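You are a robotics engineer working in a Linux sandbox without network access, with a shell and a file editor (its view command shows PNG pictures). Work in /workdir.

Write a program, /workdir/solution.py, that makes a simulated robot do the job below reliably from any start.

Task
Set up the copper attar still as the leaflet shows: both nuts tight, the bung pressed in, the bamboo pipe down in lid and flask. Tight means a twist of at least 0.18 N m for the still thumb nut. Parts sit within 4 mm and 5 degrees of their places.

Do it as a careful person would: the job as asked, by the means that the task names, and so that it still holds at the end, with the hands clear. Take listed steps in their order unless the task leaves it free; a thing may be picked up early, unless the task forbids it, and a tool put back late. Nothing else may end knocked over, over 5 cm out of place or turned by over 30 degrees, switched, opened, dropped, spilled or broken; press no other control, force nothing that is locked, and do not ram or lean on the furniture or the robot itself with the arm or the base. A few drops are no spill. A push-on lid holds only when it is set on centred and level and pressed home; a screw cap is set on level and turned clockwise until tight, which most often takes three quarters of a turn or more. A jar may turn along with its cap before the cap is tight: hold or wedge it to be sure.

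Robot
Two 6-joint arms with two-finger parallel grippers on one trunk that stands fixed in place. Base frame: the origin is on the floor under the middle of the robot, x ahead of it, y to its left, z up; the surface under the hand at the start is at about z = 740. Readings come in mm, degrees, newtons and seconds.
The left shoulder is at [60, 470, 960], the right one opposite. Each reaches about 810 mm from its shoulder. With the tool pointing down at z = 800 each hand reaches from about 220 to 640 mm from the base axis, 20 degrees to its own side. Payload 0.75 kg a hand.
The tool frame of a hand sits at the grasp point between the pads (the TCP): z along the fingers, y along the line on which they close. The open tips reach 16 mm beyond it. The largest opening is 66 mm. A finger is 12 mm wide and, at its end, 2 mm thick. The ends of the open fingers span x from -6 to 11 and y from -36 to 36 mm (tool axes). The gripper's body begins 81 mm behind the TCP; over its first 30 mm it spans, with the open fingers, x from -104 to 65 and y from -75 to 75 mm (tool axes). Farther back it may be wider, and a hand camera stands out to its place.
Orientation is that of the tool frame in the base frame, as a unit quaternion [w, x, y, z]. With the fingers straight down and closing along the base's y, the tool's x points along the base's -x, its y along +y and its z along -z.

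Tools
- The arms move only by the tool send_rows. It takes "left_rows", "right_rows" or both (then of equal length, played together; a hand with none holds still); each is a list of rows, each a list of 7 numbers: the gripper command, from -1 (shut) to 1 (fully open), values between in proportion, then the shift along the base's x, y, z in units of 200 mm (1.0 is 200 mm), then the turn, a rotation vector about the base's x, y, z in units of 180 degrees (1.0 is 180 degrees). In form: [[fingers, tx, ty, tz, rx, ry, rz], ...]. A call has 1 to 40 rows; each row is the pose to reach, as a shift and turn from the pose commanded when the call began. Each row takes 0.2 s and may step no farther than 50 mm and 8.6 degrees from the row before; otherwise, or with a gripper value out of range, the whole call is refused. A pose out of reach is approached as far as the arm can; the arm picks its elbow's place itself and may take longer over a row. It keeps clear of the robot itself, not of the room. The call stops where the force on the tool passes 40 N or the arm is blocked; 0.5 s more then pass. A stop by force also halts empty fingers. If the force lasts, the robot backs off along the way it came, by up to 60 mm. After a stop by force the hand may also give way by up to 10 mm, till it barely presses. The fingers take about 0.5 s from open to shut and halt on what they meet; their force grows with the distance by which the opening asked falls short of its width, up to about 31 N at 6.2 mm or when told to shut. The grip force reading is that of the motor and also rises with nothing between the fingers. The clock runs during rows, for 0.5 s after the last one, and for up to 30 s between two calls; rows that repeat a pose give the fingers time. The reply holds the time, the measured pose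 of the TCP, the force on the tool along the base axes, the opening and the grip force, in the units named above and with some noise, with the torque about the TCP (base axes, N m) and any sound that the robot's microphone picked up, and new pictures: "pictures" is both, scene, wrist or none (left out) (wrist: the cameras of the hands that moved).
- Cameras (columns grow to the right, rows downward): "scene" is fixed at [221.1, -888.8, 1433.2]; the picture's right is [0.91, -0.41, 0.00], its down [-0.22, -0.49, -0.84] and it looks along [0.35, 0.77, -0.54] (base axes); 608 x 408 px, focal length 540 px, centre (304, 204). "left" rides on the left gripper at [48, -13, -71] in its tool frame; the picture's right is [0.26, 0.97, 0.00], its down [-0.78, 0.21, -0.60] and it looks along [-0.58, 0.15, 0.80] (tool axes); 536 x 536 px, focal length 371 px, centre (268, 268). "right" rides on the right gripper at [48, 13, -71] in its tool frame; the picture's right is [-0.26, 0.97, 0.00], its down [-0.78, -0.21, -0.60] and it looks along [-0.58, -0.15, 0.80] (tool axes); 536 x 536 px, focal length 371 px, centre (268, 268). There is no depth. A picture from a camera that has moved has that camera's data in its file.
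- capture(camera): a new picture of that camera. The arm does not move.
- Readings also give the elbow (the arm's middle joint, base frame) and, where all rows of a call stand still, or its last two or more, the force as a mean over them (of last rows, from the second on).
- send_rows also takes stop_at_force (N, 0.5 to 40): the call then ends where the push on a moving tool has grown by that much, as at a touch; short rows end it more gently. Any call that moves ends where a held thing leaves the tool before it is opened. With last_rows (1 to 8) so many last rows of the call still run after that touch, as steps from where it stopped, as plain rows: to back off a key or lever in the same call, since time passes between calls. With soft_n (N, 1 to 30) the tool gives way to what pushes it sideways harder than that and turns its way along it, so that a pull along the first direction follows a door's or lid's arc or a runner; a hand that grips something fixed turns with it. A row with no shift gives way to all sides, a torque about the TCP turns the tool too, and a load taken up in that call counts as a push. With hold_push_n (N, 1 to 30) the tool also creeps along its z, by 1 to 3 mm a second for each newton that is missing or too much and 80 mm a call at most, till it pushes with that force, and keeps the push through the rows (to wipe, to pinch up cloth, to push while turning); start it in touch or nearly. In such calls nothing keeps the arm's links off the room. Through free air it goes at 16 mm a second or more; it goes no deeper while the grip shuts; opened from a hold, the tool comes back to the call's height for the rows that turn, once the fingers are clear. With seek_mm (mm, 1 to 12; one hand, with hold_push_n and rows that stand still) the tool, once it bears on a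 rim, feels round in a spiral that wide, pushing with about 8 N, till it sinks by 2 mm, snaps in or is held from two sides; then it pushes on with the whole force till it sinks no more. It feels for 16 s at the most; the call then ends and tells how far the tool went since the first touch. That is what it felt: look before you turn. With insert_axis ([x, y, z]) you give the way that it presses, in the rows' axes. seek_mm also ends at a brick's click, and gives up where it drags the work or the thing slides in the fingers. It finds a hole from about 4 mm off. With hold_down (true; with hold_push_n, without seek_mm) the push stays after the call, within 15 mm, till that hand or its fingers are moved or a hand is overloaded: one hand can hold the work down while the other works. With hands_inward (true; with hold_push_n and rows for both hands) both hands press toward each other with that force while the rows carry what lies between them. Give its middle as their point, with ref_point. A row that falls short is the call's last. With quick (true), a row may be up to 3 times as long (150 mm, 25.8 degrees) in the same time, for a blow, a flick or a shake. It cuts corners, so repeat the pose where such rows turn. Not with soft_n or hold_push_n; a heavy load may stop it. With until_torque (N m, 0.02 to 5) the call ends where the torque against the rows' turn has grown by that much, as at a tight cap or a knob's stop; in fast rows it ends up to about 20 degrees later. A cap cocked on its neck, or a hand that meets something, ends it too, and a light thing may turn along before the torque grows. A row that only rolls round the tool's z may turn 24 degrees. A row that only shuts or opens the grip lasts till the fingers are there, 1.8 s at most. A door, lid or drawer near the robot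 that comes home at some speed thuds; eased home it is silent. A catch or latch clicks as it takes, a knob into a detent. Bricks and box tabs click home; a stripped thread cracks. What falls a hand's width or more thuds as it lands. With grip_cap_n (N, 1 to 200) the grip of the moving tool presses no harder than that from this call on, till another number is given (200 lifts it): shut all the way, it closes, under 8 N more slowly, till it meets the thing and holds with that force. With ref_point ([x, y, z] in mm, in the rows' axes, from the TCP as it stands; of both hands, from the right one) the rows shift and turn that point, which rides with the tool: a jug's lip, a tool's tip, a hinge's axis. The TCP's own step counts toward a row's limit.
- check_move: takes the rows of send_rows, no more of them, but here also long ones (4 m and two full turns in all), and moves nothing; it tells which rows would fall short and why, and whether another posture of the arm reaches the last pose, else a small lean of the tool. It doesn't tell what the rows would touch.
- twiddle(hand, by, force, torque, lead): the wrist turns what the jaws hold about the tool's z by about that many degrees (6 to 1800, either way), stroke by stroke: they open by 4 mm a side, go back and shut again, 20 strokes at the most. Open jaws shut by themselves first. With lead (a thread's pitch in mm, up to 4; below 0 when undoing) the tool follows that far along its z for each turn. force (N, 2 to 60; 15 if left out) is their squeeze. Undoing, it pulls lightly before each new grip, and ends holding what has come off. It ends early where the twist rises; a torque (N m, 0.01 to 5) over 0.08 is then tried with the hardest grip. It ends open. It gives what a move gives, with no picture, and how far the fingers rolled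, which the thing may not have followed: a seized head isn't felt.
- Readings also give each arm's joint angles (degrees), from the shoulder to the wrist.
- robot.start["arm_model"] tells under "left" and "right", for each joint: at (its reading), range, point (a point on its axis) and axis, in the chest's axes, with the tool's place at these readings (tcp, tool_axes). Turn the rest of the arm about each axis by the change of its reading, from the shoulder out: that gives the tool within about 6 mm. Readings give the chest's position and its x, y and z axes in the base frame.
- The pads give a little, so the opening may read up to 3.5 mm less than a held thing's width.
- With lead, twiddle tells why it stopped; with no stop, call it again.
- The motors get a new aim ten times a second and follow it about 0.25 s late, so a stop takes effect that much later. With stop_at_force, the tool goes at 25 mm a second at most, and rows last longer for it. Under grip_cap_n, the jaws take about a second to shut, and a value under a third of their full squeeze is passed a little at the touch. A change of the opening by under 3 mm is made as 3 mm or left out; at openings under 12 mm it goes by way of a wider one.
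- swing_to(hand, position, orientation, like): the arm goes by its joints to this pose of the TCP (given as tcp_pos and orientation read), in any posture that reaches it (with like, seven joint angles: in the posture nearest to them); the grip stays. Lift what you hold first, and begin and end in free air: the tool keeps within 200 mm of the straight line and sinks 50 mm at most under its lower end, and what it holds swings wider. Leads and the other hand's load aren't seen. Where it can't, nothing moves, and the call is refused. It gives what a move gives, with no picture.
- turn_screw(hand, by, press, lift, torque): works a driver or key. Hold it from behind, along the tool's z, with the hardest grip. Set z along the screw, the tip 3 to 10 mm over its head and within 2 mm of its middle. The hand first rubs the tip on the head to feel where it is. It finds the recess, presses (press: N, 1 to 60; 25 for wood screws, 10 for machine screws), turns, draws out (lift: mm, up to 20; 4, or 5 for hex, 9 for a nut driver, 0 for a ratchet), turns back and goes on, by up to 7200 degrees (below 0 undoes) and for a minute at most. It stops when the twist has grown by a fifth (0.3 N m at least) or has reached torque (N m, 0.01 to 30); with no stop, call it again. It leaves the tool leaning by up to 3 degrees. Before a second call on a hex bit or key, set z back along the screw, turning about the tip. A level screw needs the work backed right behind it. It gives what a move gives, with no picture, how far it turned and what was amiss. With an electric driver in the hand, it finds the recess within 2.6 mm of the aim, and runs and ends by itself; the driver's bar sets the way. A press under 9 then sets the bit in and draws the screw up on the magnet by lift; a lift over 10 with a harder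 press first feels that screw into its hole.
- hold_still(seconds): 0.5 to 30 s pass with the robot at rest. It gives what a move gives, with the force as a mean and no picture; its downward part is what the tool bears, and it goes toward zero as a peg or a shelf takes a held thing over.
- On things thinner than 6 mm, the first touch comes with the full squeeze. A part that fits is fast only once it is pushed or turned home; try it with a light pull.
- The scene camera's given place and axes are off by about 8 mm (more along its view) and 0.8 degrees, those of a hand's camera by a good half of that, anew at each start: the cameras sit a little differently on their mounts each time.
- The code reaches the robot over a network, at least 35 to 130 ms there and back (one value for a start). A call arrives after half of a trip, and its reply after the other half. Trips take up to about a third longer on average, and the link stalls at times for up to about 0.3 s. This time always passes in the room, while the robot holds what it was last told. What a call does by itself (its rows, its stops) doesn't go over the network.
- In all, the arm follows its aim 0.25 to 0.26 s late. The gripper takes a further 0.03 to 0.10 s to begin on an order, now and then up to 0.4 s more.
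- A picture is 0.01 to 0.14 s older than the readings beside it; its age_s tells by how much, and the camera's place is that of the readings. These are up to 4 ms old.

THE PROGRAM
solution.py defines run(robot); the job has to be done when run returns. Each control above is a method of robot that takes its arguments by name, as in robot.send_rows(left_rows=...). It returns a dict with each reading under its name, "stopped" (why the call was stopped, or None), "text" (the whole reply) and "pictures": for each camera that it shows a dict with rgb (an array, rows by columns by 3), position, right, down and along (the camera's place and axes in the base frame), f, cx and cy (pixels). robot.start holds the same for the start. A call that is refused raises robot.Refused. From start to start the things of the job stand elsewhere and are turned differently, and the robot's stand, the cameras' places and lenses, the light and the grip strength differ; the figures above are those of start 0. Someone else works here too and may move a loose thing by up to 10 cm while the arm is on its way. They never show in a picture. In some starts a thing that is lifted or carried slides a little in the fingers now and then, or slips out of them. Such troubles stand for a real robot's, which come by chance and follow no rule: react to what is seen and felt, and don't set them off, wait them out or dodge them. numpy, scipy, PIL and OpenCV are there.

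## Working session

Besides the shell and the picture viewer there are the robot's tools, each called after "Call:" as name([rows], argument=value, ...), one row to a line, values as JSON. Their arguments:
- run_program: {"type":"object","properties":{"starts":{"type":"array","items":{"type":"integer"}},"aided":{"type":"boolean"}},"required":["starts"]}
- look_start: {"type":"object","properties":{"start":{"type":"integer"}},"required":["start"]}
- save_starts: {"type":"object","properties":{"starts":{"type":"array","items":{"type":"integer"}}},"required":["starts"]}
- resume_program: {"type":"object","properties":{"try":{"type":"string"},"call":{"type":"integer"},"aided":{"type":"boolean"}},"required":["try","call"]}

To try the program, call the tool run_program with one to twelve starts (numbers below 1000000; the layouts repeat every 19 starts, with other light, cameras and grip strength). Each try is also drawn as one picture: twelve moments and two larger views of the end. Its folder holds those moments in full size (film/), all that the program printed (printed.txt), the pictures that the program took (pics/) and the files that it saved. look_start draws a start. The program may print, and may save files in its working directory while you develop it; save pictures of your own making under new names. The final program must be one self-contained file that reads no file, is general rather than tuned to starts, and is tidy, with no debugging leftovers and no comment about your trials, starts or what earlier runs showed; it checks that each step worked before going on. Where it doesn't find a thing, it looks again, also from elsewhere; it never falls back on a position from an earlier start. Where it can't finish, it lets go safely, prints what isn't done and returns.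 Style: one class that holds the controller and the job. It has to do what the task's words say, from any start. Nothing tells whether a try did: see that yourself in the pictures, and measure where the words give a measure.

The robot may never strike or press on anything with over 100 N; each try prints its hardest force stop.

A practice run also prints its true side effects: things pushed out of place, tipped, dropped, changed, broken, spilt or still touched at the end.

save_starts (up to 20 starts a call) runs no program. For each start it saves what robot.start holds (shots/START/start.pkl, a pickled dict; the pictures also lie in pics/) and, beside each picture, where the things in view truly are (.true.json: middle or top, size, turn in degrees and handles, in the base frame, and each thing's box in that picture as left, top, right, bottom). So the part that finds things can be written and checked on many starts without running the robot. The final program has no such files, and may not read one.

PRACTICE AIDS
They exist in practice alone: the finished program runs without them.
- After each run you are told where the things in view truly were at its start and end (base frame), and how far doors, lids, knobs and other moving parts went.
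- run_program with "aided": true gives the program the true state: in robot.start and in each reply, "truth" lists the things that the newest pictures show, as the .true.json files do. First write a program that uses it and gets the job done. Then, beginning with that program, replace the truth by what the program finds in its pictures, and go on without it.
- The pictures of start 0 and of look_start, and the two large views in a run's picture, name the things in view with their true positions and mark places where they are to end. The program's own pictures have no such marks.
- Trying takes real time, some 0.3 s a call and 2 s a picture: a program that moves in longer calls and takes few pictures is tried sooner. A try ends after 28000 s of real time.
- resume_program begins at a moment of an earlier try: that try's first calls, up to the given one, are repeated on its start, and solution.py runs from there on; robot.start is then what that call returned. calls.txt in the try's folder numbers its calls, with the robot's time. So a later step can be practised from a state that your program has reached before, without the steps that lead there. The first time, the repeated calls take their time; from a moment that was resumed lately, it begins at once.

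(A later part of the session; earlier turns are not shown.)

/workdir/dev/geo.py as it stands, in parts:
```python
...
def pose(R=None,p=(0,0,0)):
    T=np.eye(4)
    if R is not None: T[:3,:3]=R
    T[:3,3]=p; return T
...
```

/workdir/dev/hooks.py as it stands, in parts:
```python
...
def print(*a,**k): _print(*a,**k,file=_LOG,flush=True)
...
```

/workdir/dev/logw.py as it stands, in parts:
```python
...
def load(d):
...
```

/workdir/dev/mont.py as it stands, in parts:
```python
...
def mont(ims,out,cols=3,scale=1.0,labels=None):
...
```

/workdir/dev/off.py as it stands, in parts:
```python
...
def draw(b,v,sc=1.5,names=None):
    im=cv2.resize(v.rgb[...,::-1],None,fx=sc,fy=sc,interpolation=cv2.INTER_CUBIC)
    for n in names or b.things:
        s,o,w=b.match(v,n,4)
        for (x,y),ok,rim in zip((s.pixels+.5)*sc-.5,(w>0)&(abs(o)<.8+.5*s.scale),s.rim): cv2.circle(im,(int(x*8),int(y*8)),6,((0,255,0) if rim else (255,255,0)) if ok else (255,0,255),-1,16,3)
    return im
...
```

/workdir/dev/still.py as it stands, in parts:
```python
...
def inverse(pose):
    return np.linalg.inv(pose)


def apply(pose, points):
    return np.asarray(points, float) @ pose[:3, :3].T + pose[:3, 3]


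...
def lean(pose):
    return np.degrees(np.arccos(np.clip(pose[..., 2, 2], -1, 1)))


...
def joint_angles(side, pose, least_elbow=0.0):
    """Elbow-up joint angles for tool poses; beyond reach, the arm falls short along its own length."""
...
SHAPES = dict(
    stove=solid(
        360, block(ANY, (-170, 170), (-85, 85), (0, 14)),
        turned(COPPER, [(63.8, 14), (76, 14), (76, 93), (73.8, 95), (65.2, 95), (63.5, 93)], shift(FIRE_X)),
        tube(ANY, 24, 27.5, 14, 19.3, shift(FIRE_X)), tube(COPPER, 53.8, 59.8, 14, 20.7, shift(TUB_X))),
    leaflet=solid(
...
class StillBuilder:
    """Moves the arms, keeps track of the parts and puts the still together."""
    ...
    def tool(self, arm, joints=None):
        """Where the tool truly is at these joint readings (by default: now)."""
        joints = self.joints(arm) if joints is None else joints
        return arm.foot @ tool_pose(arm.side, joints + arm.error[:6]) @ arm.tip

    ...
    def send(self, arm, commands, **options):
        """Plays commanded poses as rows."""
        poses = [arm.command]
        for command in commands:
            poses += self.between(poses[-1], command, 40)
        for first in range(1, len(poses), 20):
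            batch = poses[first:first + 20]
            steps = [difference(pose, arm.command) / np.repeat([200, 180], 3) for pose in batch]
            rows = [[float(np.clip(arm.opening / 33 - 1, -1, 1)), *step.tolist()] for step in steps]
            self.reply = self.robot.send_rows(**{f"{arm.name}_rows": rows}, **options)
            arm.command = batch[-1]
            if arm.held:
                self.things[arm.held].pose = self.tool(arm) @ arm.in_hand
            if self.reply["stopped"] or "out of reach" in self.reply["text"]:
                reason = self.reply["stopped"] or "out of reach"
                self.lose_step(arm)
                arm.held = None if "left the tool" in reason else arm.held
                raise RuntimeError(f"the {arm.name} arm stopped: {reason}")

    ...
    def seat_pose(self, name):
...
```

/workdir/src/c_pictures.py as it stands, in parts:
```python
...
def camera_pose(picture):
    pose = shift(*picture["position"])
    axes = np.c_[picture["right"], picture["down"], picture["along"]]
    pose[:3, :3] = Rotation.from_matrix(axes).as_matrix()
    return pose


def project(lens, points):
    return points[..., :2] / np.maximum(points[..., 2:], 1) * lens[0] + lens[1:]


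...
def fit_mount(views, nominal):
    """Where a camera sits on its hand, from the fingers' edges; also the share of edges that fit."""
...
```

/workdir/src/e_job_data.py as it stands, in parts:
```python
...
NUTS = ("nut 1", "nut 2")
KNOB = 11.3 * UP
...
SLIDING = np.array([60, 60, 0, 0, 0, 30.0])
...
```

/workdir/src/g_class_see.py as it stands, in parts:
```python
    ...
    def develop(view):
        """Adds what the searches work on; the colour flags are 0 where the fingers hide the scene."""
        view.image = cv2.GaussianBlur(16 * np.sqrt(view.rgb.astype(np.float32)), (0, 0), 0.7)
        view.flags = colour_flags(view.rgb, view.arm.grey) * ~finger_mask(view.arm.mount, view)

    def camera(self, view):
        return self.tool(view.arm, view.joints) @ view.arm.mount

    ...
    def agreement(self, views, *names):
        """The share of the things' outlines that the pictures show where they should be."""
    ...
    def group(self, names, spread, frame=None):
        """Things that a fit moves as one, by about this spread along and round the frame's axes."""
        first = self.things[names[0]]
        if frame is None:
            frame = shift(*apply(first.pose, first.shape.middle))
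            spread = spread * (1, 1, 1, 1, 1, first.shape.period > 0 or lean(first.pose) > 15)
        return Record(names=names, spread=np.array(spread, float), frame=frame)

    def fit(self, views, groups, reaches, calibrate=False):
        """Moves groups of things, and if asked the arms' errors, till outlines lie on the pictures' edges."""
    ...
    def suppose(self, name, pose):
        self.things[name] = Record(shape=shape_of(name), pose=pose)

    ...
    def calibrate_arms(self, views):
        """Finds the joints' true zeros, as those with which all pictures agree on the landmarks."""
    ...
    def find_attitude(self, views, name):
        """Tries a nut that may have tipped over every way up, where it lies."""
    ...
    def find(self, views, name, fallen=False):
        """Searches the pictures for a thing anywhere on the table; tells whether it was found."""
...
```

Call:
run_program(starts=[152,153,155,156,157,158,161,163,165])

```text
start 152: the program ran to its end; ended at 2274 s after 1236 calls; force stops 0; side effects: none; picture: runs/057_start152/film.png
truly, at the start (base frame, mm): clay stove middle [548.0, 5.0, 787.0], turned -93.0 degrees; spirit burner middle [315.0, 437.0, 757.0], turned -21.0 degrees; still pot middle [592.0, 264.0, 800.0], turned -90.0 degrees; steam sieve middle [640.0, 437.0, 785.0], turned 104.0 degrees; petal basket middle [467.0, 431.0, 770.0], turned -102.0 degrees; sealing ring middle [360.0, 85.0, 744.0], turned -90.0 degrees; still lid middle [355.0, 260.0, 766.0], turned -5.0 degrees; cooling tub middle [542.0, -304.0, 772.0], turned -97.0 degrees; receiver flask middle [711.0, -442.0, 802.0], turned -157.0 degrees; bamboo pipe middle [424.0, -362.0, 811.0], turned -87.0 degrees; still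 thumb nut middle [387.0, -152.0, 748.0], turned 92.0 degrees; still thumb nut middle [366.0, -94.0, 748.0], turned 32.0 degrees; cork bung middle [392.0, -216.0, 752.0], turned -98.0 degrees; nut holder middle [342.0, -46.0, 750.0], turned -105.0 degrees; pipe holder middle [424.0, -362.0, 782.0], turned -87.0 degrees
truly, at the end (base frame, mm): clay stove middle [548.0, 5.0, 787.0], turned -93.0 degrees; still pot middle [552.0, 90.0, 855.0], turned -91.0 degrees; sealing ring middle [554.0, 91.0, 893.0], turned -135.0 degrees; still lid middle [554.0, 92.0, 923.0], turned 89.0 degrees; cooling tub middle [543.0, -86.0, 787.0], turned -175.0 degrees; receiver flask middle [543.0, -86.0, 822.0], turned -114.0 degrees; bamboo pipe middle [548.0, 3.0, 930.0], turned -93.0 degrees; still thumb nut middle [479.0, 92.0, 908.0], turned 38.0 degrees; still thumb nut middle [625.0, 89.0, 908.0], turned -31.0 degrees; cork bung middle [543.0, -86.0, 884.0], turned -33.0 degrees; pipe holder middle [423.0, -363.0, 782.0], turned -87.0 degrees
Setback: the nut 2 isn't where it was.
Setback: the nut 1 isn't where it was.
The still is set up.

start 153: the program ran to its end; ended at 2368 s after 1276 calls; force stops 0; side effects: none; picture: runs/057_start153/film.png
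truly, at the start (base frame, mm): clay stove middle [553.0, 69.0, 787.0], turned -90.0 degrees; spirit burner middle [338.0, 542.0, 757.0], turned 67.0 degrees; still pot middle [555.0, 320.0, 800.0], turned -90.0 degrees; steam sieve middle [761.0, 341.0, 785.0], turned 56.0 degrees; petal basket middle [568.0, 529.0, 770.0], turned -36.0 degrees; sealing ring middle [361.0, 136.0, 744.0], turned -80.0 degrees; still lid middle [365.0, 338.0, 766.0], turned 0.0 degrees; cooling tub middle [533.0, -216.0, 772.0], turned -81.0 degrees; receiver flask middle [709.0, -323.0, 802.0], turned -103.0 degrees; bamboo pipe middle [419.0, -293.0, 811.0], turned -90.0 degrees; still thumb nut middle [393.0, -135.0, 748.0], turned 98.0 degrees; still thumb nut middle [354.0, 203.0, 751.0], turned 170.0 degrees; cork bung middle [310.0, -118.0, 752.0], turned -139.0 degrees; nut holder middle [360.0, -15.0, 750.0], turned -90.0 degrees; pipe holder middle [419.0, -293.0, 782.0], turned -90.0 degrees
truly, at the end (base frame, mm): clay stove middle [554.0, 68.0, 787.0], turned -90.0 degrees; still pot middle [554.0, 155.0, 855.0], turned -90.0 degrees; still lid middle [554.0, 155.0, 923.0], turned 90.0 degrees; cooling tub middle [552.0, -23.0, 787.0], turned -153.0 degrees; receiver flask middle [553.0, -23.0, 822.0], turned -58.0 degrees; bamboo pipe middle [554.0, 66.0, 930.0], turned -91.0 degrees; still thumb nut middle [481.0, 155.0, 908.0], turned -132.0 degrees; still thumb nut middle [627.0, 155.0, 908.0], turned 4.0 degrees; cork bung middle [553.0, -23.0, 884.0], turned 128.0 degrees; pipe holder middle [419.0, -293.0, 782.0], turned -90.0 degrees
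The still is set up.

start 155: the program ran to its end; ended at 1183 s after 619 calls; force stops 0; side effects: none; picture: runs/057_start155/film.png
truly, at the start (base frame, mm): clay stove middle [533.0, 29.0, 787.0], turned -88.0 degrees; spirit burner middle [324.0, 504.0, 757.0], turned 42.0 degrees; still pot middle [571.0, 319.0, 800.0], turned -95.0 degrees; steam sieve middle [755.0, 395.0, 785.0], turned -26.0 degrees; petal basket middle [555.0, 525.0, 770.0], turned -125.0 degrees; sealing ring middle [360.0, 135.0, 744.0], turned -90.0 degrees; still lid middle [375.0, 318.0, 766.0], turned 0.0 degrees; cooling tub middle [616.0, -246.0, 772.0], turned 88.0 degrees; receiver flask middle [693.0, -409.0, 802.0], turned -168.0 degrees; bamboo pipe middle [468.0, -329.0, 811.0], turned -112.0 degrees; still thumb nut middle [378.0, 207.0, 753.0], turned 167.0 degrees; still thumb nut middle [397.0, -135.0, 748.0], turned -1.0 degrees; cork bung middle [315.0, -217.0, 752.0], turned -93.0 degrees; nut holder middle [360.0, -15.0, 750.0], turned -90.0 degrees; pipe holder middle [468.0, -329.0, 782.0], turned -112.0 degrees
truly, at the end (base frame, mm): clay stove middle [533.0, 29.0, 787.0], turned -88.0 degrees; still pot middle [528.0, 114.0, 855.0], turned -86.0 degrees; sealing ring middle [529.0, 115.0, 893.0], turned -177.0 degrees; still lid middle [527.0, 112.0, 923.0], turned 94.0 degrees; cooling tub middle [616.0, -246.0, 772.0], turned 88.0 degrees; receiver flask middle [693.0, -409.0, 802.0], turned -168.0 degrees; bamboo pipe middle [468.0, -329.0, 811.0], turned -112.0 degrees; still thumb nut middle [630.0, 74.0, 748.0], turned 27.0 degrees; still thumb nut middle [455.0, 109.0, 914.0], turned 72.0 degrees; cork bung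 middle [315.0, -217.0, 752.0], turned -93.0 degrees; pipe holder middle [468.0, -329.0, 782.0], turned -112.0 degrees
Setback: the nut 2 isn't in the fingers.
Setback: no grasp takes the nut 2 to its place.
Setback: no grasp takes the nut 2 to its place.
Setback: no grasp takes the nut 2 to its place.
Setback: no grasp takes the nut 2 to its place.
Setback: no grasp takes the nut 2 to its place.
Setback: no grasp takes the nut 2 to its place.
Setback: no grasp takes the nut 2 to its place.
Not done: install nut 2, clamp lid, centre pot, install tub, install flask, install bung, press home bung, line up flask, install pipe.

start 156: the program ran to its end; ended at 2269 s after 1187 calls; force stops 0; side effects: none; picture: runs/057_start156/film.png
truly, at the start (base frame, mm): clay stove middle [498.0, 46.0, 787.0], turned -91.0 degrees; spirit burner middle [287.0, 463.0, 757.0], turned -21.0 degrees; still pot middle [493.0, 318.0, 800.0], turned -95.0 degrees; steam sieve middle [698.0, 499.0, 785.0], turned 131.0 degrees; petal basket middle [500.0, 447.0, 770.0], turned -84.0 degrees; sealing ring middle [316.0, 132.0, 744.0], turned -98.0 degrees; still lid middle [297.0, 302.0, 766.0], turned 0.0 degrees; cooling tub middle [577.0, -233.0, 772.0], turned 102.0 degrees; receiver flask middle [556.0, -401.0, 802.0], turned 94.0 degrees; bamboo pipe middle [358.0, -272.0, 811.0], turned -97.0 degrees; still thumb nut middle [317.0, 79.0, 756.0], turned -123.0 degrees; still thumb nut middle [287.0, -248.0, 748.0], turned -28.0 degrees; cork bung middle [450.0, -227.0, 752.0], turned -147.0 degrees; nut holder middle [310.0, -15.0, 750.0], turned -90.0 degrees; pipe holder middle [358.0, -272.0, 782.0], turned -97.0 degrees
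truly, at the end (base frame, mm): clay stove middle [498.0, 46.0, 787.0], turned -92.0 degrees; still pot middle [503.0, 133.0, 855.0], turned -91.0 degrees; still lid middle [502.0, 132.0, 923.0], turned -91.0 degrees; cooling tub middle [497.0, -44.0, 787.0], turned 113.0 degrees; receiver flask middle [496.0, -45.0, 822.0], turned 124.0 degrees; bamboo pipe middle [499.0, 43.0, 930.0], turned -92.0 degrees; still thumb nut middle [430.0, 134.0, 908.0], turned 154.0 degrees; still thumb nut middle [576.0, 132.0, 908.0], turned -124.0 degrees; cork bung middle [496.0, -45.0, 884.0], turned 171.0 degrees; pipe holder middle [357.0, -272.0, 782.0], turned -98.0 degrees
Setback: the burner isn't where it was.
Setback: the left arm stopped: stopped in row 8 (left hand): the held thing left the tool; the commanded pose is now the measured one.
Setback: the right arm stopped: stopped in row 9 (right hand): the held thing left the tool; the commanded pose is now the measured one.
The still is set up.

start 157: the program ran to its end; ended at 2367 s after 1281 calls; force stops 0; side effects: none; picture: runs/057_start157/film.png
truly, at the start (base frame, mm): clay stove middle [571.0, 69.0, 787.0], turned -93.0 degrees; spirit burner middle [535.0, 559.0, 757.0], turned 134.0 degrees; still pot middle [641.0, 342.0, 800.0], turned -92.0 degrees; steam sieve middle [715.0, 482.0, 785.0], turned 72.0 degrees; petal basket middle [488.0, 406.0, 770.0], turned -104.0 degrees; sealing ring middle [392.0, 119.0, 744.0], turned -95.0 degrees; still lid middle [348.0, 348.0, 766.0], turned 3.0 degrees; cooling tub middle [578.0, -208.0, 772.0], turned -73.0 degrees; receiver flask middle [563.0, -373.0, 802.0], turned 10.0 degrees; bamboo pipe middle [433.0, -334.0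, 811.0], turned -91.0 degrees; still thumb nut middle [415.0, 95.0, 748.0], turned -121.0 degrees; still thumb nut middle [298.0, 111.0, 748.0], turned 136.0 degrees; cork bung middle [380.0, -143.0, 752.0], turned 29.0 degrees; nut holder middle [360.0, -15.0, 750.0], turned -90.0 degrees; pipe holder middle [433.0, -334.0, 782.0], turned -91.0 degrees
truly, at the end (base frame, mm): clay stove middle [572.0, 68.0, 787.0], turned -93.0 degrees; still pot middle [576.0, 156.0, 855.0], turned -93.0 degrees; sealing ring middle [577.0, 156.0, 893.0], turned -113.0 degrees; still lid middle [577.0, 155.0, 923.0], turned 87.0 degrees; cooling tub middle [566.0, -24.0, 787.0], turned -138.0 degrees; receiver flask middle [565.0, -23.0, 822.0], turned -3.0 degrees; bamboo pipe middle [571.0, 66.0, 931.0], turned -94.0 degrees; still thumb nut middle [649.0, 152.0, 908.0], turned 122.0 degrees; still thumb nut middle [503.0, 159.0, 908.0], turned 57.0 degrees; cork bung middle [565.0, -23.0, 884.0], turned 79.0 degrees; pipe holder middle [433.0, -334.0, 782.0], turned -91.0 degrees
The still is set up.

start 158: the program ran to its end; ended at 2182 s after 1211 calls; force stops 0; side effects: none; picture: runs/057_start158/film.png
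truly, at the start (base frame, mm): clay stove middle [465.0, 0.0, 787.0], turned -90.0 degrees; spirit burner middle [641.0, 399.0, 757.0], turned 68.0 degrees; still pot middle [529.0, 264.0, 800.0], turned -88.0 degrees; steam sieve middle [541.0, 402.0, 785.0], turned 99.0 degrees; petal basket middle [417.0, 494.0, 770.0], turned -149.0 degrees; sealing ring middle [292.0, 93.0, 744.0], turned -91.0 degrees; still lid middle [321.0, 293.0, 766.0], turned -8.0 degrees; cooling tub middle [556.0, -274.0, 772.0], turned 98.0 degrees; receiver flask middle [485.0, -413.0, 802.0], turned -102.0 degrees; bamboo pipe middle [356.0, -366.0, 811.0], turned -78.0 degrees; still thumb nut middle [245.0, -63.0, 760.0], turned 175.0 degrees; still thumb nut middle [243.0, -255.0, 748.0], turned -72.0 degrees; cork bung middle [594.0, -166.0, 752.0], turned 64.0 degrees; nut holder middle [262.0, -75.0, 750.0], turned -97.0 degrees; pipe holder middle [356.0, -366.0, 782.0], turned -78.0 degrees
truly, at the end (base frame, mm): clay stove middle [465.0, 0.0, 787.0], turned -90.0 degrees; still pot middle [465.0, 86.0, 855.0], turned 91.0 degrees; sealing ring middle [463.0, 86.0, 893.0], turned 158.0 degrees; still lid middle [465.0, 85.0, 923.0], turned -89.0 degrees; cooling tub middle [467.0, -91.0, 787.0], turned 2.0 degrees; receiver flask middle [468.0, -92.0, 822.0], turned 2.0 degrees; bamboo pipe middle [466.0, -3.0, 930.0], turned -89.0 degrees; still thumb nut middle [538.0, 87.0, 908.0], turned -170.0 degrees; still thumb nut middle [392.0, 85.0, 908.0], turned 86.0 degrees; cork bung middle [468.0, -91.0, 884.0], turned 25.0 degrees; pipe holder middle [355.0, -367.0, 782.0], turned -79.0 degrees
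Setback: the pot doesn't go into its seat.
The still is set up.

start 161: the program ran to its end; ended at 2716 s after 1564 calls; force stops 0; side effects: none; picture: runs/057_start161/film.png
truly, at the start (base frame, mm): clay stove middle [465.0, 0.0, 787.0], turned -90.0 degrees; spirit burner middle [261.0, 470.0, 757.0], turned -128.0 degrees; still pot middle [619.0, 329.0, 800.0], turned 174.0 degrees; steam sieve middle [641.0, 494.0, 785.0], turned 115.0 degrees; petal basket middle [402.0, 539.0, 770.0], turned -21.0 degrees; sealing ring middle [305.0, 73.0, 744.0], turned -92.0 degrees; still lid middle [379.0, 322.0, 766.0], turned 6.0 degrees; cooling tub middle [479.0, -286.0, 772.0], turned 92.0 degrees; receiver flask middle [546.0, -423.0, 802.0], turned 79.0 degrees; bamboo pipe middle [360.0, -321.0, 811.0], turned -87.0 degrees; still thumb nut middle [304.0, -167.0, 748.0], turned 169.0 degrees; still thumb nut middle [599.0, -81.0, 748.0], turned -123.0 degrees; cork bung middle [259.0, -346.0, 752.0], turned 74.0 degrees; nut holder middle [310.0, -65.0, 750.0], turned -90.0 degrees; pipe holder middle [360.0, -321.0, 782.0], turned -87.0 degrees
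truly, at the end (base frame, mm): clay stove middle [465.0, 0.0, 787.0], turned -90.0 degrees; still pot middle [467.0, 87.0, 855.0], turned 90.0 degrees; sealing ring middle [467.0, 87.0, 893.0], turned -59.0 degrees; still lid middle [467.0, 86.0, 923.0], turned -90.0 degrees; cooling tub middle [466.0, -92.0, 787.0], turned -89.0 degrees; receiver flask middle [465.0, -93.0, 822.0], turned 108.0 degrees; bamboo pipe middle [466.0, -3.0, 931.0], turned -90.0 degrees; still thumb nut middle [394.0, 86.0, 908.0], turned -25.0 degrees; still thumb nut middle [540.0, 87.0, 908.0], turned 162.0 degrees; cork bung middle [465.0, -92.0, 884.0], turned 56.0 degrees; pipe holder middle [358.0, -321.0, 782.0], turned -87.0 degrees
Setback: the bung doesn't go into its seat.
The still is set up.

start 163: the program ran to its end; ended at 2278 s after 1216 calls; force stops 0; side effects: none; picture: runs/057_start163/film.png
truly, at the start (base frame, mm): clay stove middle [430.0, -57.0, 787.0], turned -93.0 degrees; spirit burner middle [268.0, 477.0, 757.0], turned -149.0 degrees; still pot middle [482.0, 221.0, 800.0], turned -91.0 degrees; steam sieve middle [503.0, 438.0, 785.0], turned -147.0 degrees; petal basket middle [326.0, 376.0, 770.0], turned -4.0 degrees; sealing ring middle [253.0, 56.0, 744.0], turned 179.0 degrees; still lid middle [275.0, 218.0, 766.0], turned 0.0 degrees; cooling tub middle [551.0, -334.0, 772.0], turned -33.0 degrees; receiver flask middle [512.0, -523.0, 802.0], turned 85.0 degrees; bamboo pipe middle [391.0, -384.0, 811.0], turned -107.0 degrees; still thumb nut middle [214.0, -341.0, 748.0], turned 0.0 degrees; still thumb nut middle [213.0, -33.0, 748.0], turned -100.0 degrees; cork bung middle [251.0, -238.0, 752.0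], turned -94.0 degrees; nut holder middle [260.0, -115.0, 750.0], turned -90.0 degrees; pipe holder middle [391.0, -384.0, 782.0], turned -107.0 degrees; leaflet middle [708.0, 34.0, 873.0], turned -98.0 degrees
truly, at the end (base frame, mm): clay stove middle [430.0, -57.0, 787.0], turned -94.0 degrees; still pot middle [436.0, 30.0, 855.0], turned -93.0 degrees; still lid middle [436.0, 29.0, 923.0], turned -93.0 degrees; cooling tub middle [425.0, -147.0, 787.0], turned -157.0 degrees; receiver flask middle [425.0, -148.0, 822.0], turned -42.0 degrees; bamboo pipe middle [430.0, -60.0, 929.0], turned -93.0 degrees; cork bung middle [425.0, -148.0, 884.0], turned 28.0 degrees; pipe holder middle [390.0, -384.0, 782.0], turned -108.0 degrees
Setback: the left arm stopped: stopped in row 5 (left hand): the held thing left the tool; the commanded pose is now the measured one.
The still is set up.

start 165: the program ran to its end; ended at 2196 s after 1159 calls; force stops 0; side effects: none; picture: runs/057_start165/film.png
truly, at the start (base frame, mm): clay stove middle [465.0, 0.0, 787.0], turned -90.0 degrees; spirit burner middle [433.0, 389.0, 757.0], turned 47.0 degrees; still pot middle [557.0, 293.0, 800.0], turned 180.0 degrees; steam sieve middle [732.0, 441.0, 785.0], turned 18.0 degrees; petal basket middle [321.0, 478.0, 770.0], turned -24.0 degrees; sealing ring middle [300.0, 91.0, 744.0], turned -95.0 degrees; still lid middle [312.0, 280.0, 766.0], turned -6.0 degrees; cooling tub middle [584.0, -281.0, 772.0], turned -103.0 degrees; receiver flask middle [527.0, -453.0, 802.0], turned -57.0 degrees; bamboo pipe middle [381.0, -360.0, 811.0], turned -66.0 degrees; still thumb nut middle [585.0, 72.0, 748.0], turned -3.0 degrees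; still thumb nut middle [272.0, -277.0, 748.0], turned 5.0 degrees; cork bung middle [301.0, -202.0, 752.0], turned -21.0 degrees; nut holder middle [310.0, -65.0, 750.0], turned -90.0 degrees; pipe holder middle [381.0, -360.0, 782.0], turned -66.0 degrees
truly, at the end (base frame, mm): clay stove middle [466.0, -1.0, 787.0], turned -90.0 degrees; still pot middle [464.0, 84.0, 855.0], turned 91.0 degrees; sealing ring middle [464.0, 86.0, 893.0], turned -147.0 degrees; still lid middle [466.0, 85.0, 923.0], turned 91.0 degrees; cooling tub middle [465.0, -92.0, 787.0], turned -77.0 degrees; receiver flask middle [466.0, -92.0, 822.0], turned -18.0 degrees; bamboo pipe middle [466.0, -4.0, 929.0], turned -90.0 degrees; still thumb nut middle [391.0, 83.0, 908.0], turned -95.0 degrees; still thumb nut middle [537.0, 86.0, 908.0], turned -74.0 degrees; cork bung middle [466.0, -92.0, 884.0], turned -174.0 degrees; pipe holder middle [380.0, -360.0, 782.0], turned -67.0 degrees
Setback: the ring hasn't stayed in its seat.
The still is set up.
```

```bash
cd /workdir; cp solution.py bak/final_057.py; cp -r src bak/src_057; ls runs/057_start155/pics | grep png | tail -75 | tr '\n' ' '; grep -n capture runs/057_start155/calls.txt | tail -45 | cut -d: -f2 | tr '\n' ';'; cat dev/mont.py
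```

```text
291_left.png 297_left.png 310_right.png 311_left.png 312_right.png 319_left.png 320_right.png 332_left.png 333_right.png 337_left.png 338_right.png 344_left.png 346_left.png 352_left.png 366_right.png 367_left.png 368_right.png 370_left.png 371_right.png 389_left.png 390_right.png 394_left.png 395_right.png 399_left.png 403_left.png 408_right.png 410_right.png 417_right.png 424_right.png 451_left.png 457_left.png 471_right.png 472_left.png 473_right.png 476_left.png 477_right.png 487_left.png 488_right.png 492_left.png 493_right.png 498_right.png 500_right.png 503_right.png 509_left.png 515_left.png 531_right.png 532_left.png 533_right.png 537_left.png 538_right.png 555_left.png 556_right.png 558_left.png 559_right.png 569_left.png 570_right.png 606_left.png 608_left.png 610_left.png 612_left.png 618_right.png 620_right.png 626_left.png 628_left.png 633_right.png 635_right.png 640_left.png 642_left.png 648_right.png 650_right.png 655_left.png 657_left.png 662_right.png 664_right.png 669_left.png 413 746.0 s capture;426 780.3 s capture;427 780.5 s capture;428 780.6 s capture;431 784.6 s capture;432 784.8 s capture;441 794.9 s capture;442 795.0 s capture;446 803.6 s capture;447 803.8 s capture;452 818.6 s capture;454 825.3 s capture;457 833.5 s capture;462 852.4 s capture;468 859.1 s capture;483 899.4 s capture;484 899.6 s capture;485 899.7 s capture;489 905.0 s capture;490 905.1 s capture;507 925.8 s capture;508 925.9 s capture;510 929.9 s capture;511 930.1 s capture;520 949.4 s capture;521 949.5 s capture;556 1020.7 s capture;558 1024.1 s capture;560 1027.9 s capture;562 1030.5 s capture;568 1048.8 s capture;570 1052.9 s capture;575 1066.4 s capture;577 1071.1 s capture;582 1084.0 s capture;584 1088.7 s capture;589 1101.7 s capture;591 1106.5 s capture;596 1120.0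 s capture;598 1124.5 s capture;603 1137.9 s capture;605 1142.7 s capture;610 1156.3 s capture;612 1160.9 s capture;617 1174.5 s capture;import sys,cv2,numpy as np
def mont(ims,out,cols=3,scale=1.0,labels=None):
    ims=[cv2.imread(i) if isinstance(i,str) else i for i in ims]
    ims=[cv2.resize(i,None,fx=scale,fy=scale,interpolation=cv2.INTER_CUBIC if scale>1 else cv2.INTER_AREA) for i in ims]
    h=max(i.shape[0] for i in ims);w=max(i.shape[1] for i in ims)
    cols=min(cols,len(ims))
    M=np.zeros((h*((len(ims)+cols-1)//cols),w*cols,3),np.uint8)
    for k,i in enumerate(ims):
        i=i.copy()
        if labels: cv2.putText(i,str(labels[k]),(3,14),0,0.5,(0,255,255),1)
        M[h*(k//cols):h*(k//cols)+i.shape[0],w*(k%cols):w*(k%cols)+i.shape[1]]=i
    cv2.imwrite(out,M)
if __name__=='__main__':
    f=sys.argv[3:]
    mont(f,'/workdir/v/m.png',int(sys.argv[1]),float(sys.argv[2]),[x.split('/')[-1][:-4] for x in f])
```

```bash
cd /workdir/runs/057_start155/pics; python3 /workdir/dev/mont.py 4 0.75 515_left.png 532_left.png 533_right.png 537_left.png 538_right.png 555_left.png 556_right.png 558_left.png 559_right.png 569_left.png 570_right.png 618_right.png; sed -n '488,556p' ../calls.txt | tr '\n' ';' | sed 's/send_rows/s/g'
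```

```text
488 904.9 s s;489 905.0 s capture;490 905.1 s capture;491 910.0 s s;492 911.0 s s;493 912.0 s s;494 913.0 s s;495 914.0 s s;496 915.0 s s;497 916.1 s s;498 917.1 s s;499 918.1 s s;500 919.3 s s;501 920.5 s s;502 921.5 s s;503 922.6 s s;504 923.6 s s;505 924.6 s s;506 925.6 s s;507 925.8 s capture;508 925.9 s capture;509 929.8 s s;510 929.9 s capture;511 930.1 s capture;512 936.5 s s;513 941.1 s s;514 943.9 s s;515 945.1 s s;516 946.1 s s;517 947.2 s s;518 948.2 s s;519 949.2 s s;520 949.4 s capture;521 949.5 s capture;522 954.3 s s;523 955.5 s s;524 956.8 s s;525 958.0 s s;526 959.2 s s;527 960.4 s s;528 961.7 s s;529 962.9 s s;530 964.1 s s;531 965.3 s s;532 966.6 s s;533 967.8 s s;534 969.0 s s;535 970.2 s s;536 971.4 s s;537 972.7 s s;538 973.9 s s;539 975.1 s s;540 976.4 s s;541 977.6 s s;542 978.8 s s;543 980.0 s s;544 981.3 s s;545 982.9 s s;546 984.7 s s;547 1001.5 s s;548 1003.6 s s;549 1005.0 s s;550 1007.6 s s;551 1012.8 s s;552 1015.2 s s;553 1017.8 s s;554 1018.6 s swing_to;555 1020.5 s s;556 1020.7 s capture;
```

View /workdir/v/m.png

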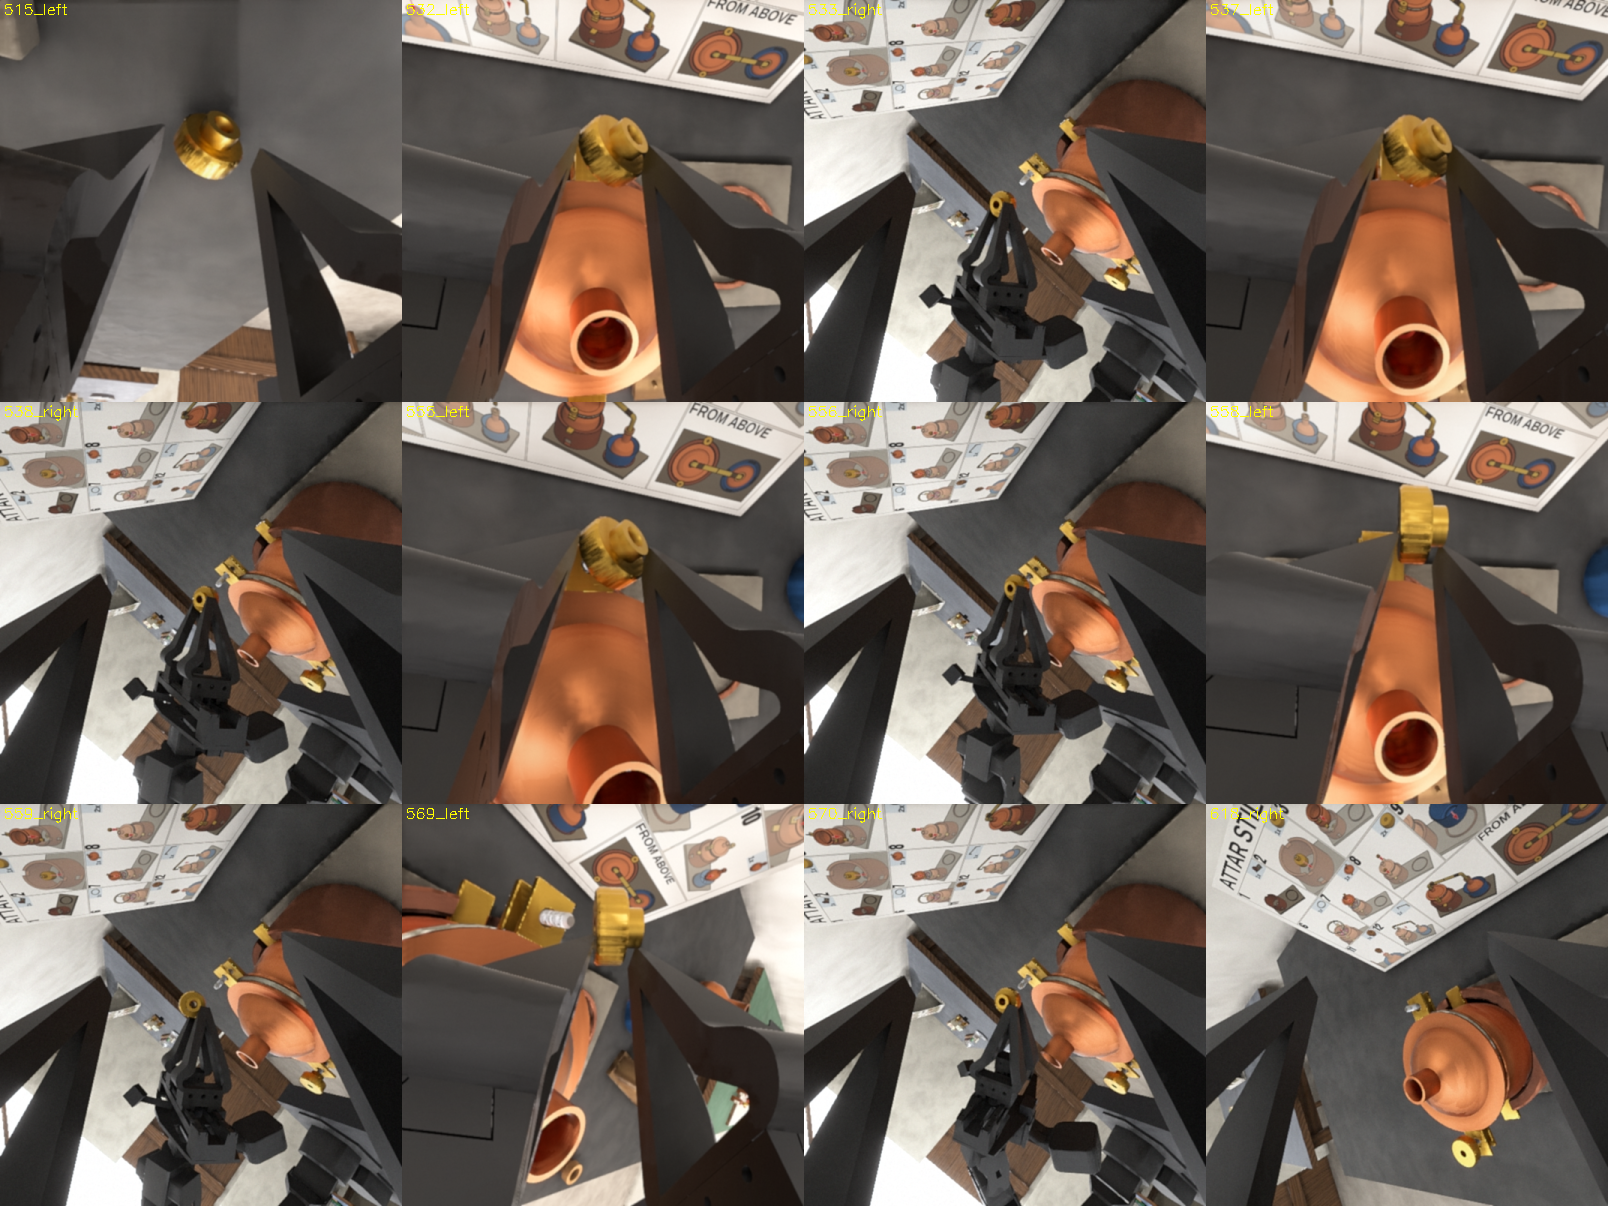

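```bash
cd /workdir/runs/057_start155/pics; ls | grep png | awk -F_ '$1>=230 && $1<=300' | tr '\n' ' '; python3 /workdir/dev/mont.py 3 1 498_right.png 500_right.png 503_right.png 509_left.png 515_left.png 532_left.png; cat 509_left.json
```

```text
232_left.png 233_right.png 238_left.png 242_left.png 248_left.png 258_right.png 259_left.png 260_right.png 276_left.png 277_right.png 281_left.png 282_right.png 287_left.png 291_left.png 297_left.png {"position": [393.0, 147.3, 864.8], "right": [-0.9659, -0.2541, -0.0497], "down": [-0.2035, 0.6263, 0.7525], "along": [-0.16, 0.737, -0.6567], "f": 371.1, "cx": 268.0, "cy": 268.0, "age_s": 0.037}
```

View /workdir/v/m.png

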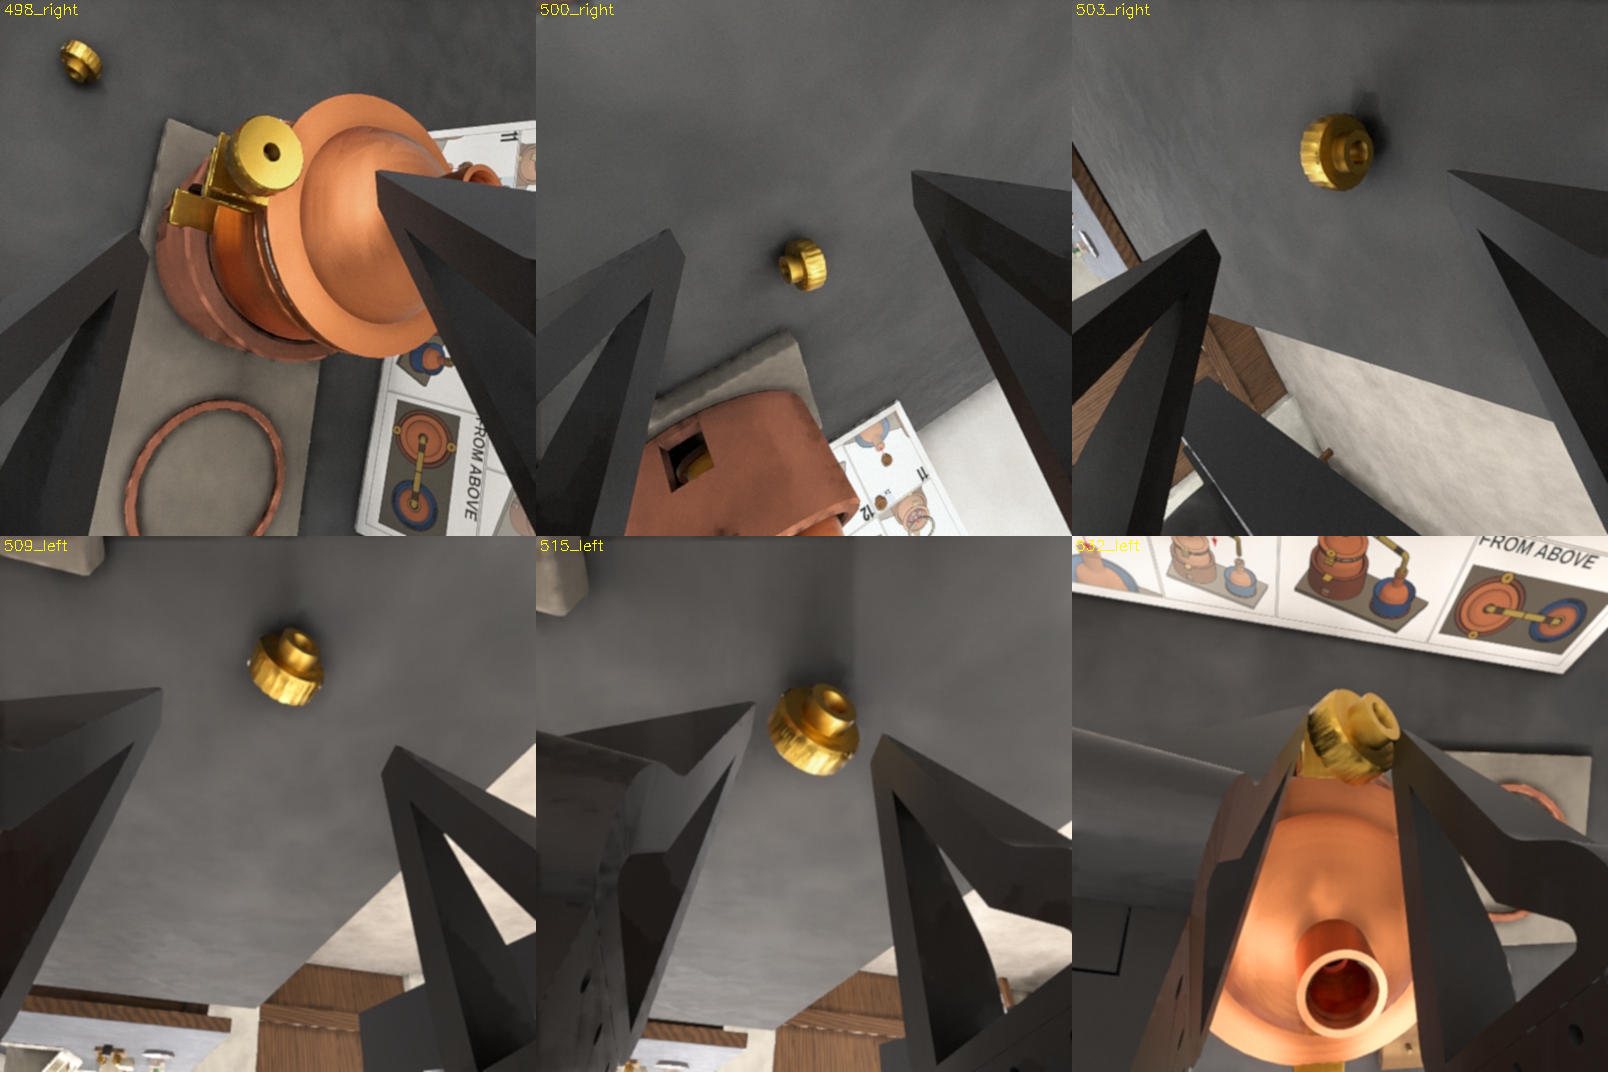

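```bash
cd /workdir/dev; cat > rp.py <<'E'
"""rebuilds a StillBuilder from the pics/ folder of a run without a log"""
from off import *
import json
_S=pickle.load(open('/workdir/runs/056_start124/state_insta_burner.pkl','rb'))
def view_of(b,d,f,gap=66):
    j=json.load(open('/workdir/runs/%s/pics/%s.json'%(d,f)));arm=b.arms['right' in f]
    v=Record(arm=arm,joints=joint_angles(arm.side,camera_pose(j)@inverse(arm.nominal)),gap=gap,rgb=cv2.imread('/workdir/runs/%s/pics/%s.png'%(d,f))[...,::-1].copy(),
             lens=np.array([j['f'],j['cx']-.5,j['cy']-.5]),blinds=[],distances={},n=f)
    if arm.grey is not None: b.develop(v)
    return v
def rebuilt(d):
    b=StillBuilder(Record(start={}));c='/workdir/runs/%s/rebuilt.pkl'%d
    if os.path.exists(c):
        s=pickle.load(open(c,'rb'))
        for a,x in zip(b.arms,s[0]): vars(a).update(x)
        for k,p in s[1].items(): b.suppose(k,p)
        return b
    F=sorted((os.path.basename(f)[:-4] for f in glob.glob('/workdir/runs/%s/pics/*.png'%d) if not os.path.basename(f).startswith('000')),key=lambda f:int(f.split('_')[0]))
    for a,x in zip(b.arms,_S['arms']): a.nominal=a.mount=x['nominal']
    views=[];wall={'left':[],'right':[]}
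    for f in F:
        v=view_of(b,d,f);T=b.tool(v.arm,v.joints)
        if lean(T)<133 and T[2,3]>1060: w=wall[v.arm.name];v.gap=(20,43,66)[len(w)%3];w.append(v)
        else: views.append(v)
        if len(views)==20: break
    for a in b.arms: a.mount,q=max((fit_mount(wall[a.name][k:k+3],a.nominal) for k in range(0,len(wall[a.name]),3)),key=lambda r:r[1]);print('mount',q)
    b.calibrate_arms(views);b.things={}
    for n in SHAPES:
        if n!='nut': b.find(views,n)
    b.fit(views,[b.group([n],SLIDING) for n in b.things],(6,4,3),calibrate=True)
    for n in NUTS: b.find(views,n)
    pickle.dump(([vars(a) for a in b.arms],{n:t.pose for n,t in b.things.items()}),open(c,'wb'))
    return b
E
cat > q155.py <<'E'
from rp import *
d='057_start155';b=rebuilt(d)
for n in NUTS: print(n,np.round(b.things[n].pose[:3,3],1),lean(b.things[n].pose))
for n in ('burner','pot','sieve','basket','ring','lid','nut 1'): b.suppose(n,b.seat_pose(n));b.built.append(n)
V=[view_of(b,d,f) for f in('500_right','503_right')]
A=b.credibility
def cred(v,n):
    c=A(v,n);P=b.things[n].pose;print('  agree %.2f cred %.2f'%(b.agreement(v,n),c),b.last_cred,np.round(apply(P,KNOB),1),np.round(P[:3,2],2));return c
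b.credibility=cred
print(b.find_attitude(V,'nut 2'),np.round(b.things['nut 2'].pose,2))
ims=[]
for v in V+[view_of(b,d,'509_left')]:
    im=draw(b,v,4,['nut 2']);x,y=(4*project(v.lens,apply(inverse(b.camera(v))@b.things['nut 2'].pose,KNOB))).astype(int);ims.append(im[y-250:y+250,x-250:x+250])
mont(ims,'../v/m.png')
E
time python3 q155.py
```

```text
mount 0.8308457711442786
mount 0.9776119402985075
nut 1 [ 393.2 -137.2  739.7] 0.0
nut 2 [374.7 196.5 752. ] 89.68856953171485
  agree 0.65 cred 1.00 (-0.1, 0.84) [377.8 207.9 751.6] [-0.13 -0.04  0.99]
  agree 0.64 cred 0.55 (6.6, 0.86) [377.9 207.7 752.4] [ 0.05  0.08 -1.  ]
  agree 0.56 cred 1.00 (1.0, 0.76) [376.9 207.6 750.4] [0.67 0.01 0.74]
  agree 0.59 cred 1.00 (0.7, 0.89) [377.2 207.6 750.8] [0.48 0.63 0.61]
  agree 0.56 cred 1.00 (-0.0, 0.87) [377.4 207.6 751.5] [-0.06  0.78  0.62]
  agree 0.66 cred 1.00 (0.1, 0.83) [378.4 207.7 751.4] [-0.48  0.56  0.68]
  agree 0.65 cred 1.00 (-0.1, 0.85) [378.5 208.3 751.3] [-0.62 -0.06  0.78]
  agree 0.71 cred 1.00 (-0.3, 0.9) [377.6 208.5 751.8] [-0.44 -0.61  0.66]
  agree 0.74 cred 1.00 (0.3, 0.91) [377.7 207.2 752.7] [ 0.02 -0.75  0.66]
  agree 0.62 cred 1.00 (-0.3, 0.9) [377.9 208.4 751.8] [ 0.5  -0.61  0.62]
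  agree 0.65 cred 1.00 (0.0, 0.81) [376.7 208.3 751.7] [1.   0.   0.01]
  agree 0.79 cred 1.00 (0.2, 0.93) [377.4 208.3 751.5] [ 0.31  0.95 -0.01]
  agree 0.75 cred 1.00 (1.0, 0.91) [378.1 209.6 750.6] [ 0.07  1.   -0.07]
  agree 0.71 cred 1.00 (-0.1, 0.87) [378.  208.3 751.8] [-0.68  0.73 -0.09]
  agree 0.52 cred 1.00 (0.7, 0.79) [377.7 208.4 751. ] [-1.   -0.08 -0.03]
  agree 0.57 cred 1.00 (-0.4, 0.87) [377.7 208.  752. ] [-0.59 -0.8  -0.07]
  agree 0.80 cred 1.00 (-0.2, 0.89) [377.8 208.3 751.8] [-0.24 -0.97 -0.03]
  agree 0.64 cred 1.00 (0.4, 0.88) [377.5 207.6 752.8] [ 0.64 -0.76  0.02]
0.7977011494252872 [[-0.0000e+00  9.7000e-01 -2.4000e-01  3.8050e+02]
 [ 4.0000e-02 -2.4000e-01 -9.7000e-01  2.1924e+02]
 [-1.0000e+00 -1.0000e-02 -3.0000e-02  7.5222e+02]
 [ 0.0000e+00  0.0000e+00  0.0000e+00  1.0000e+00]]
real	0m26.561s
user	0m30.444s
sys	0m0.484s
```

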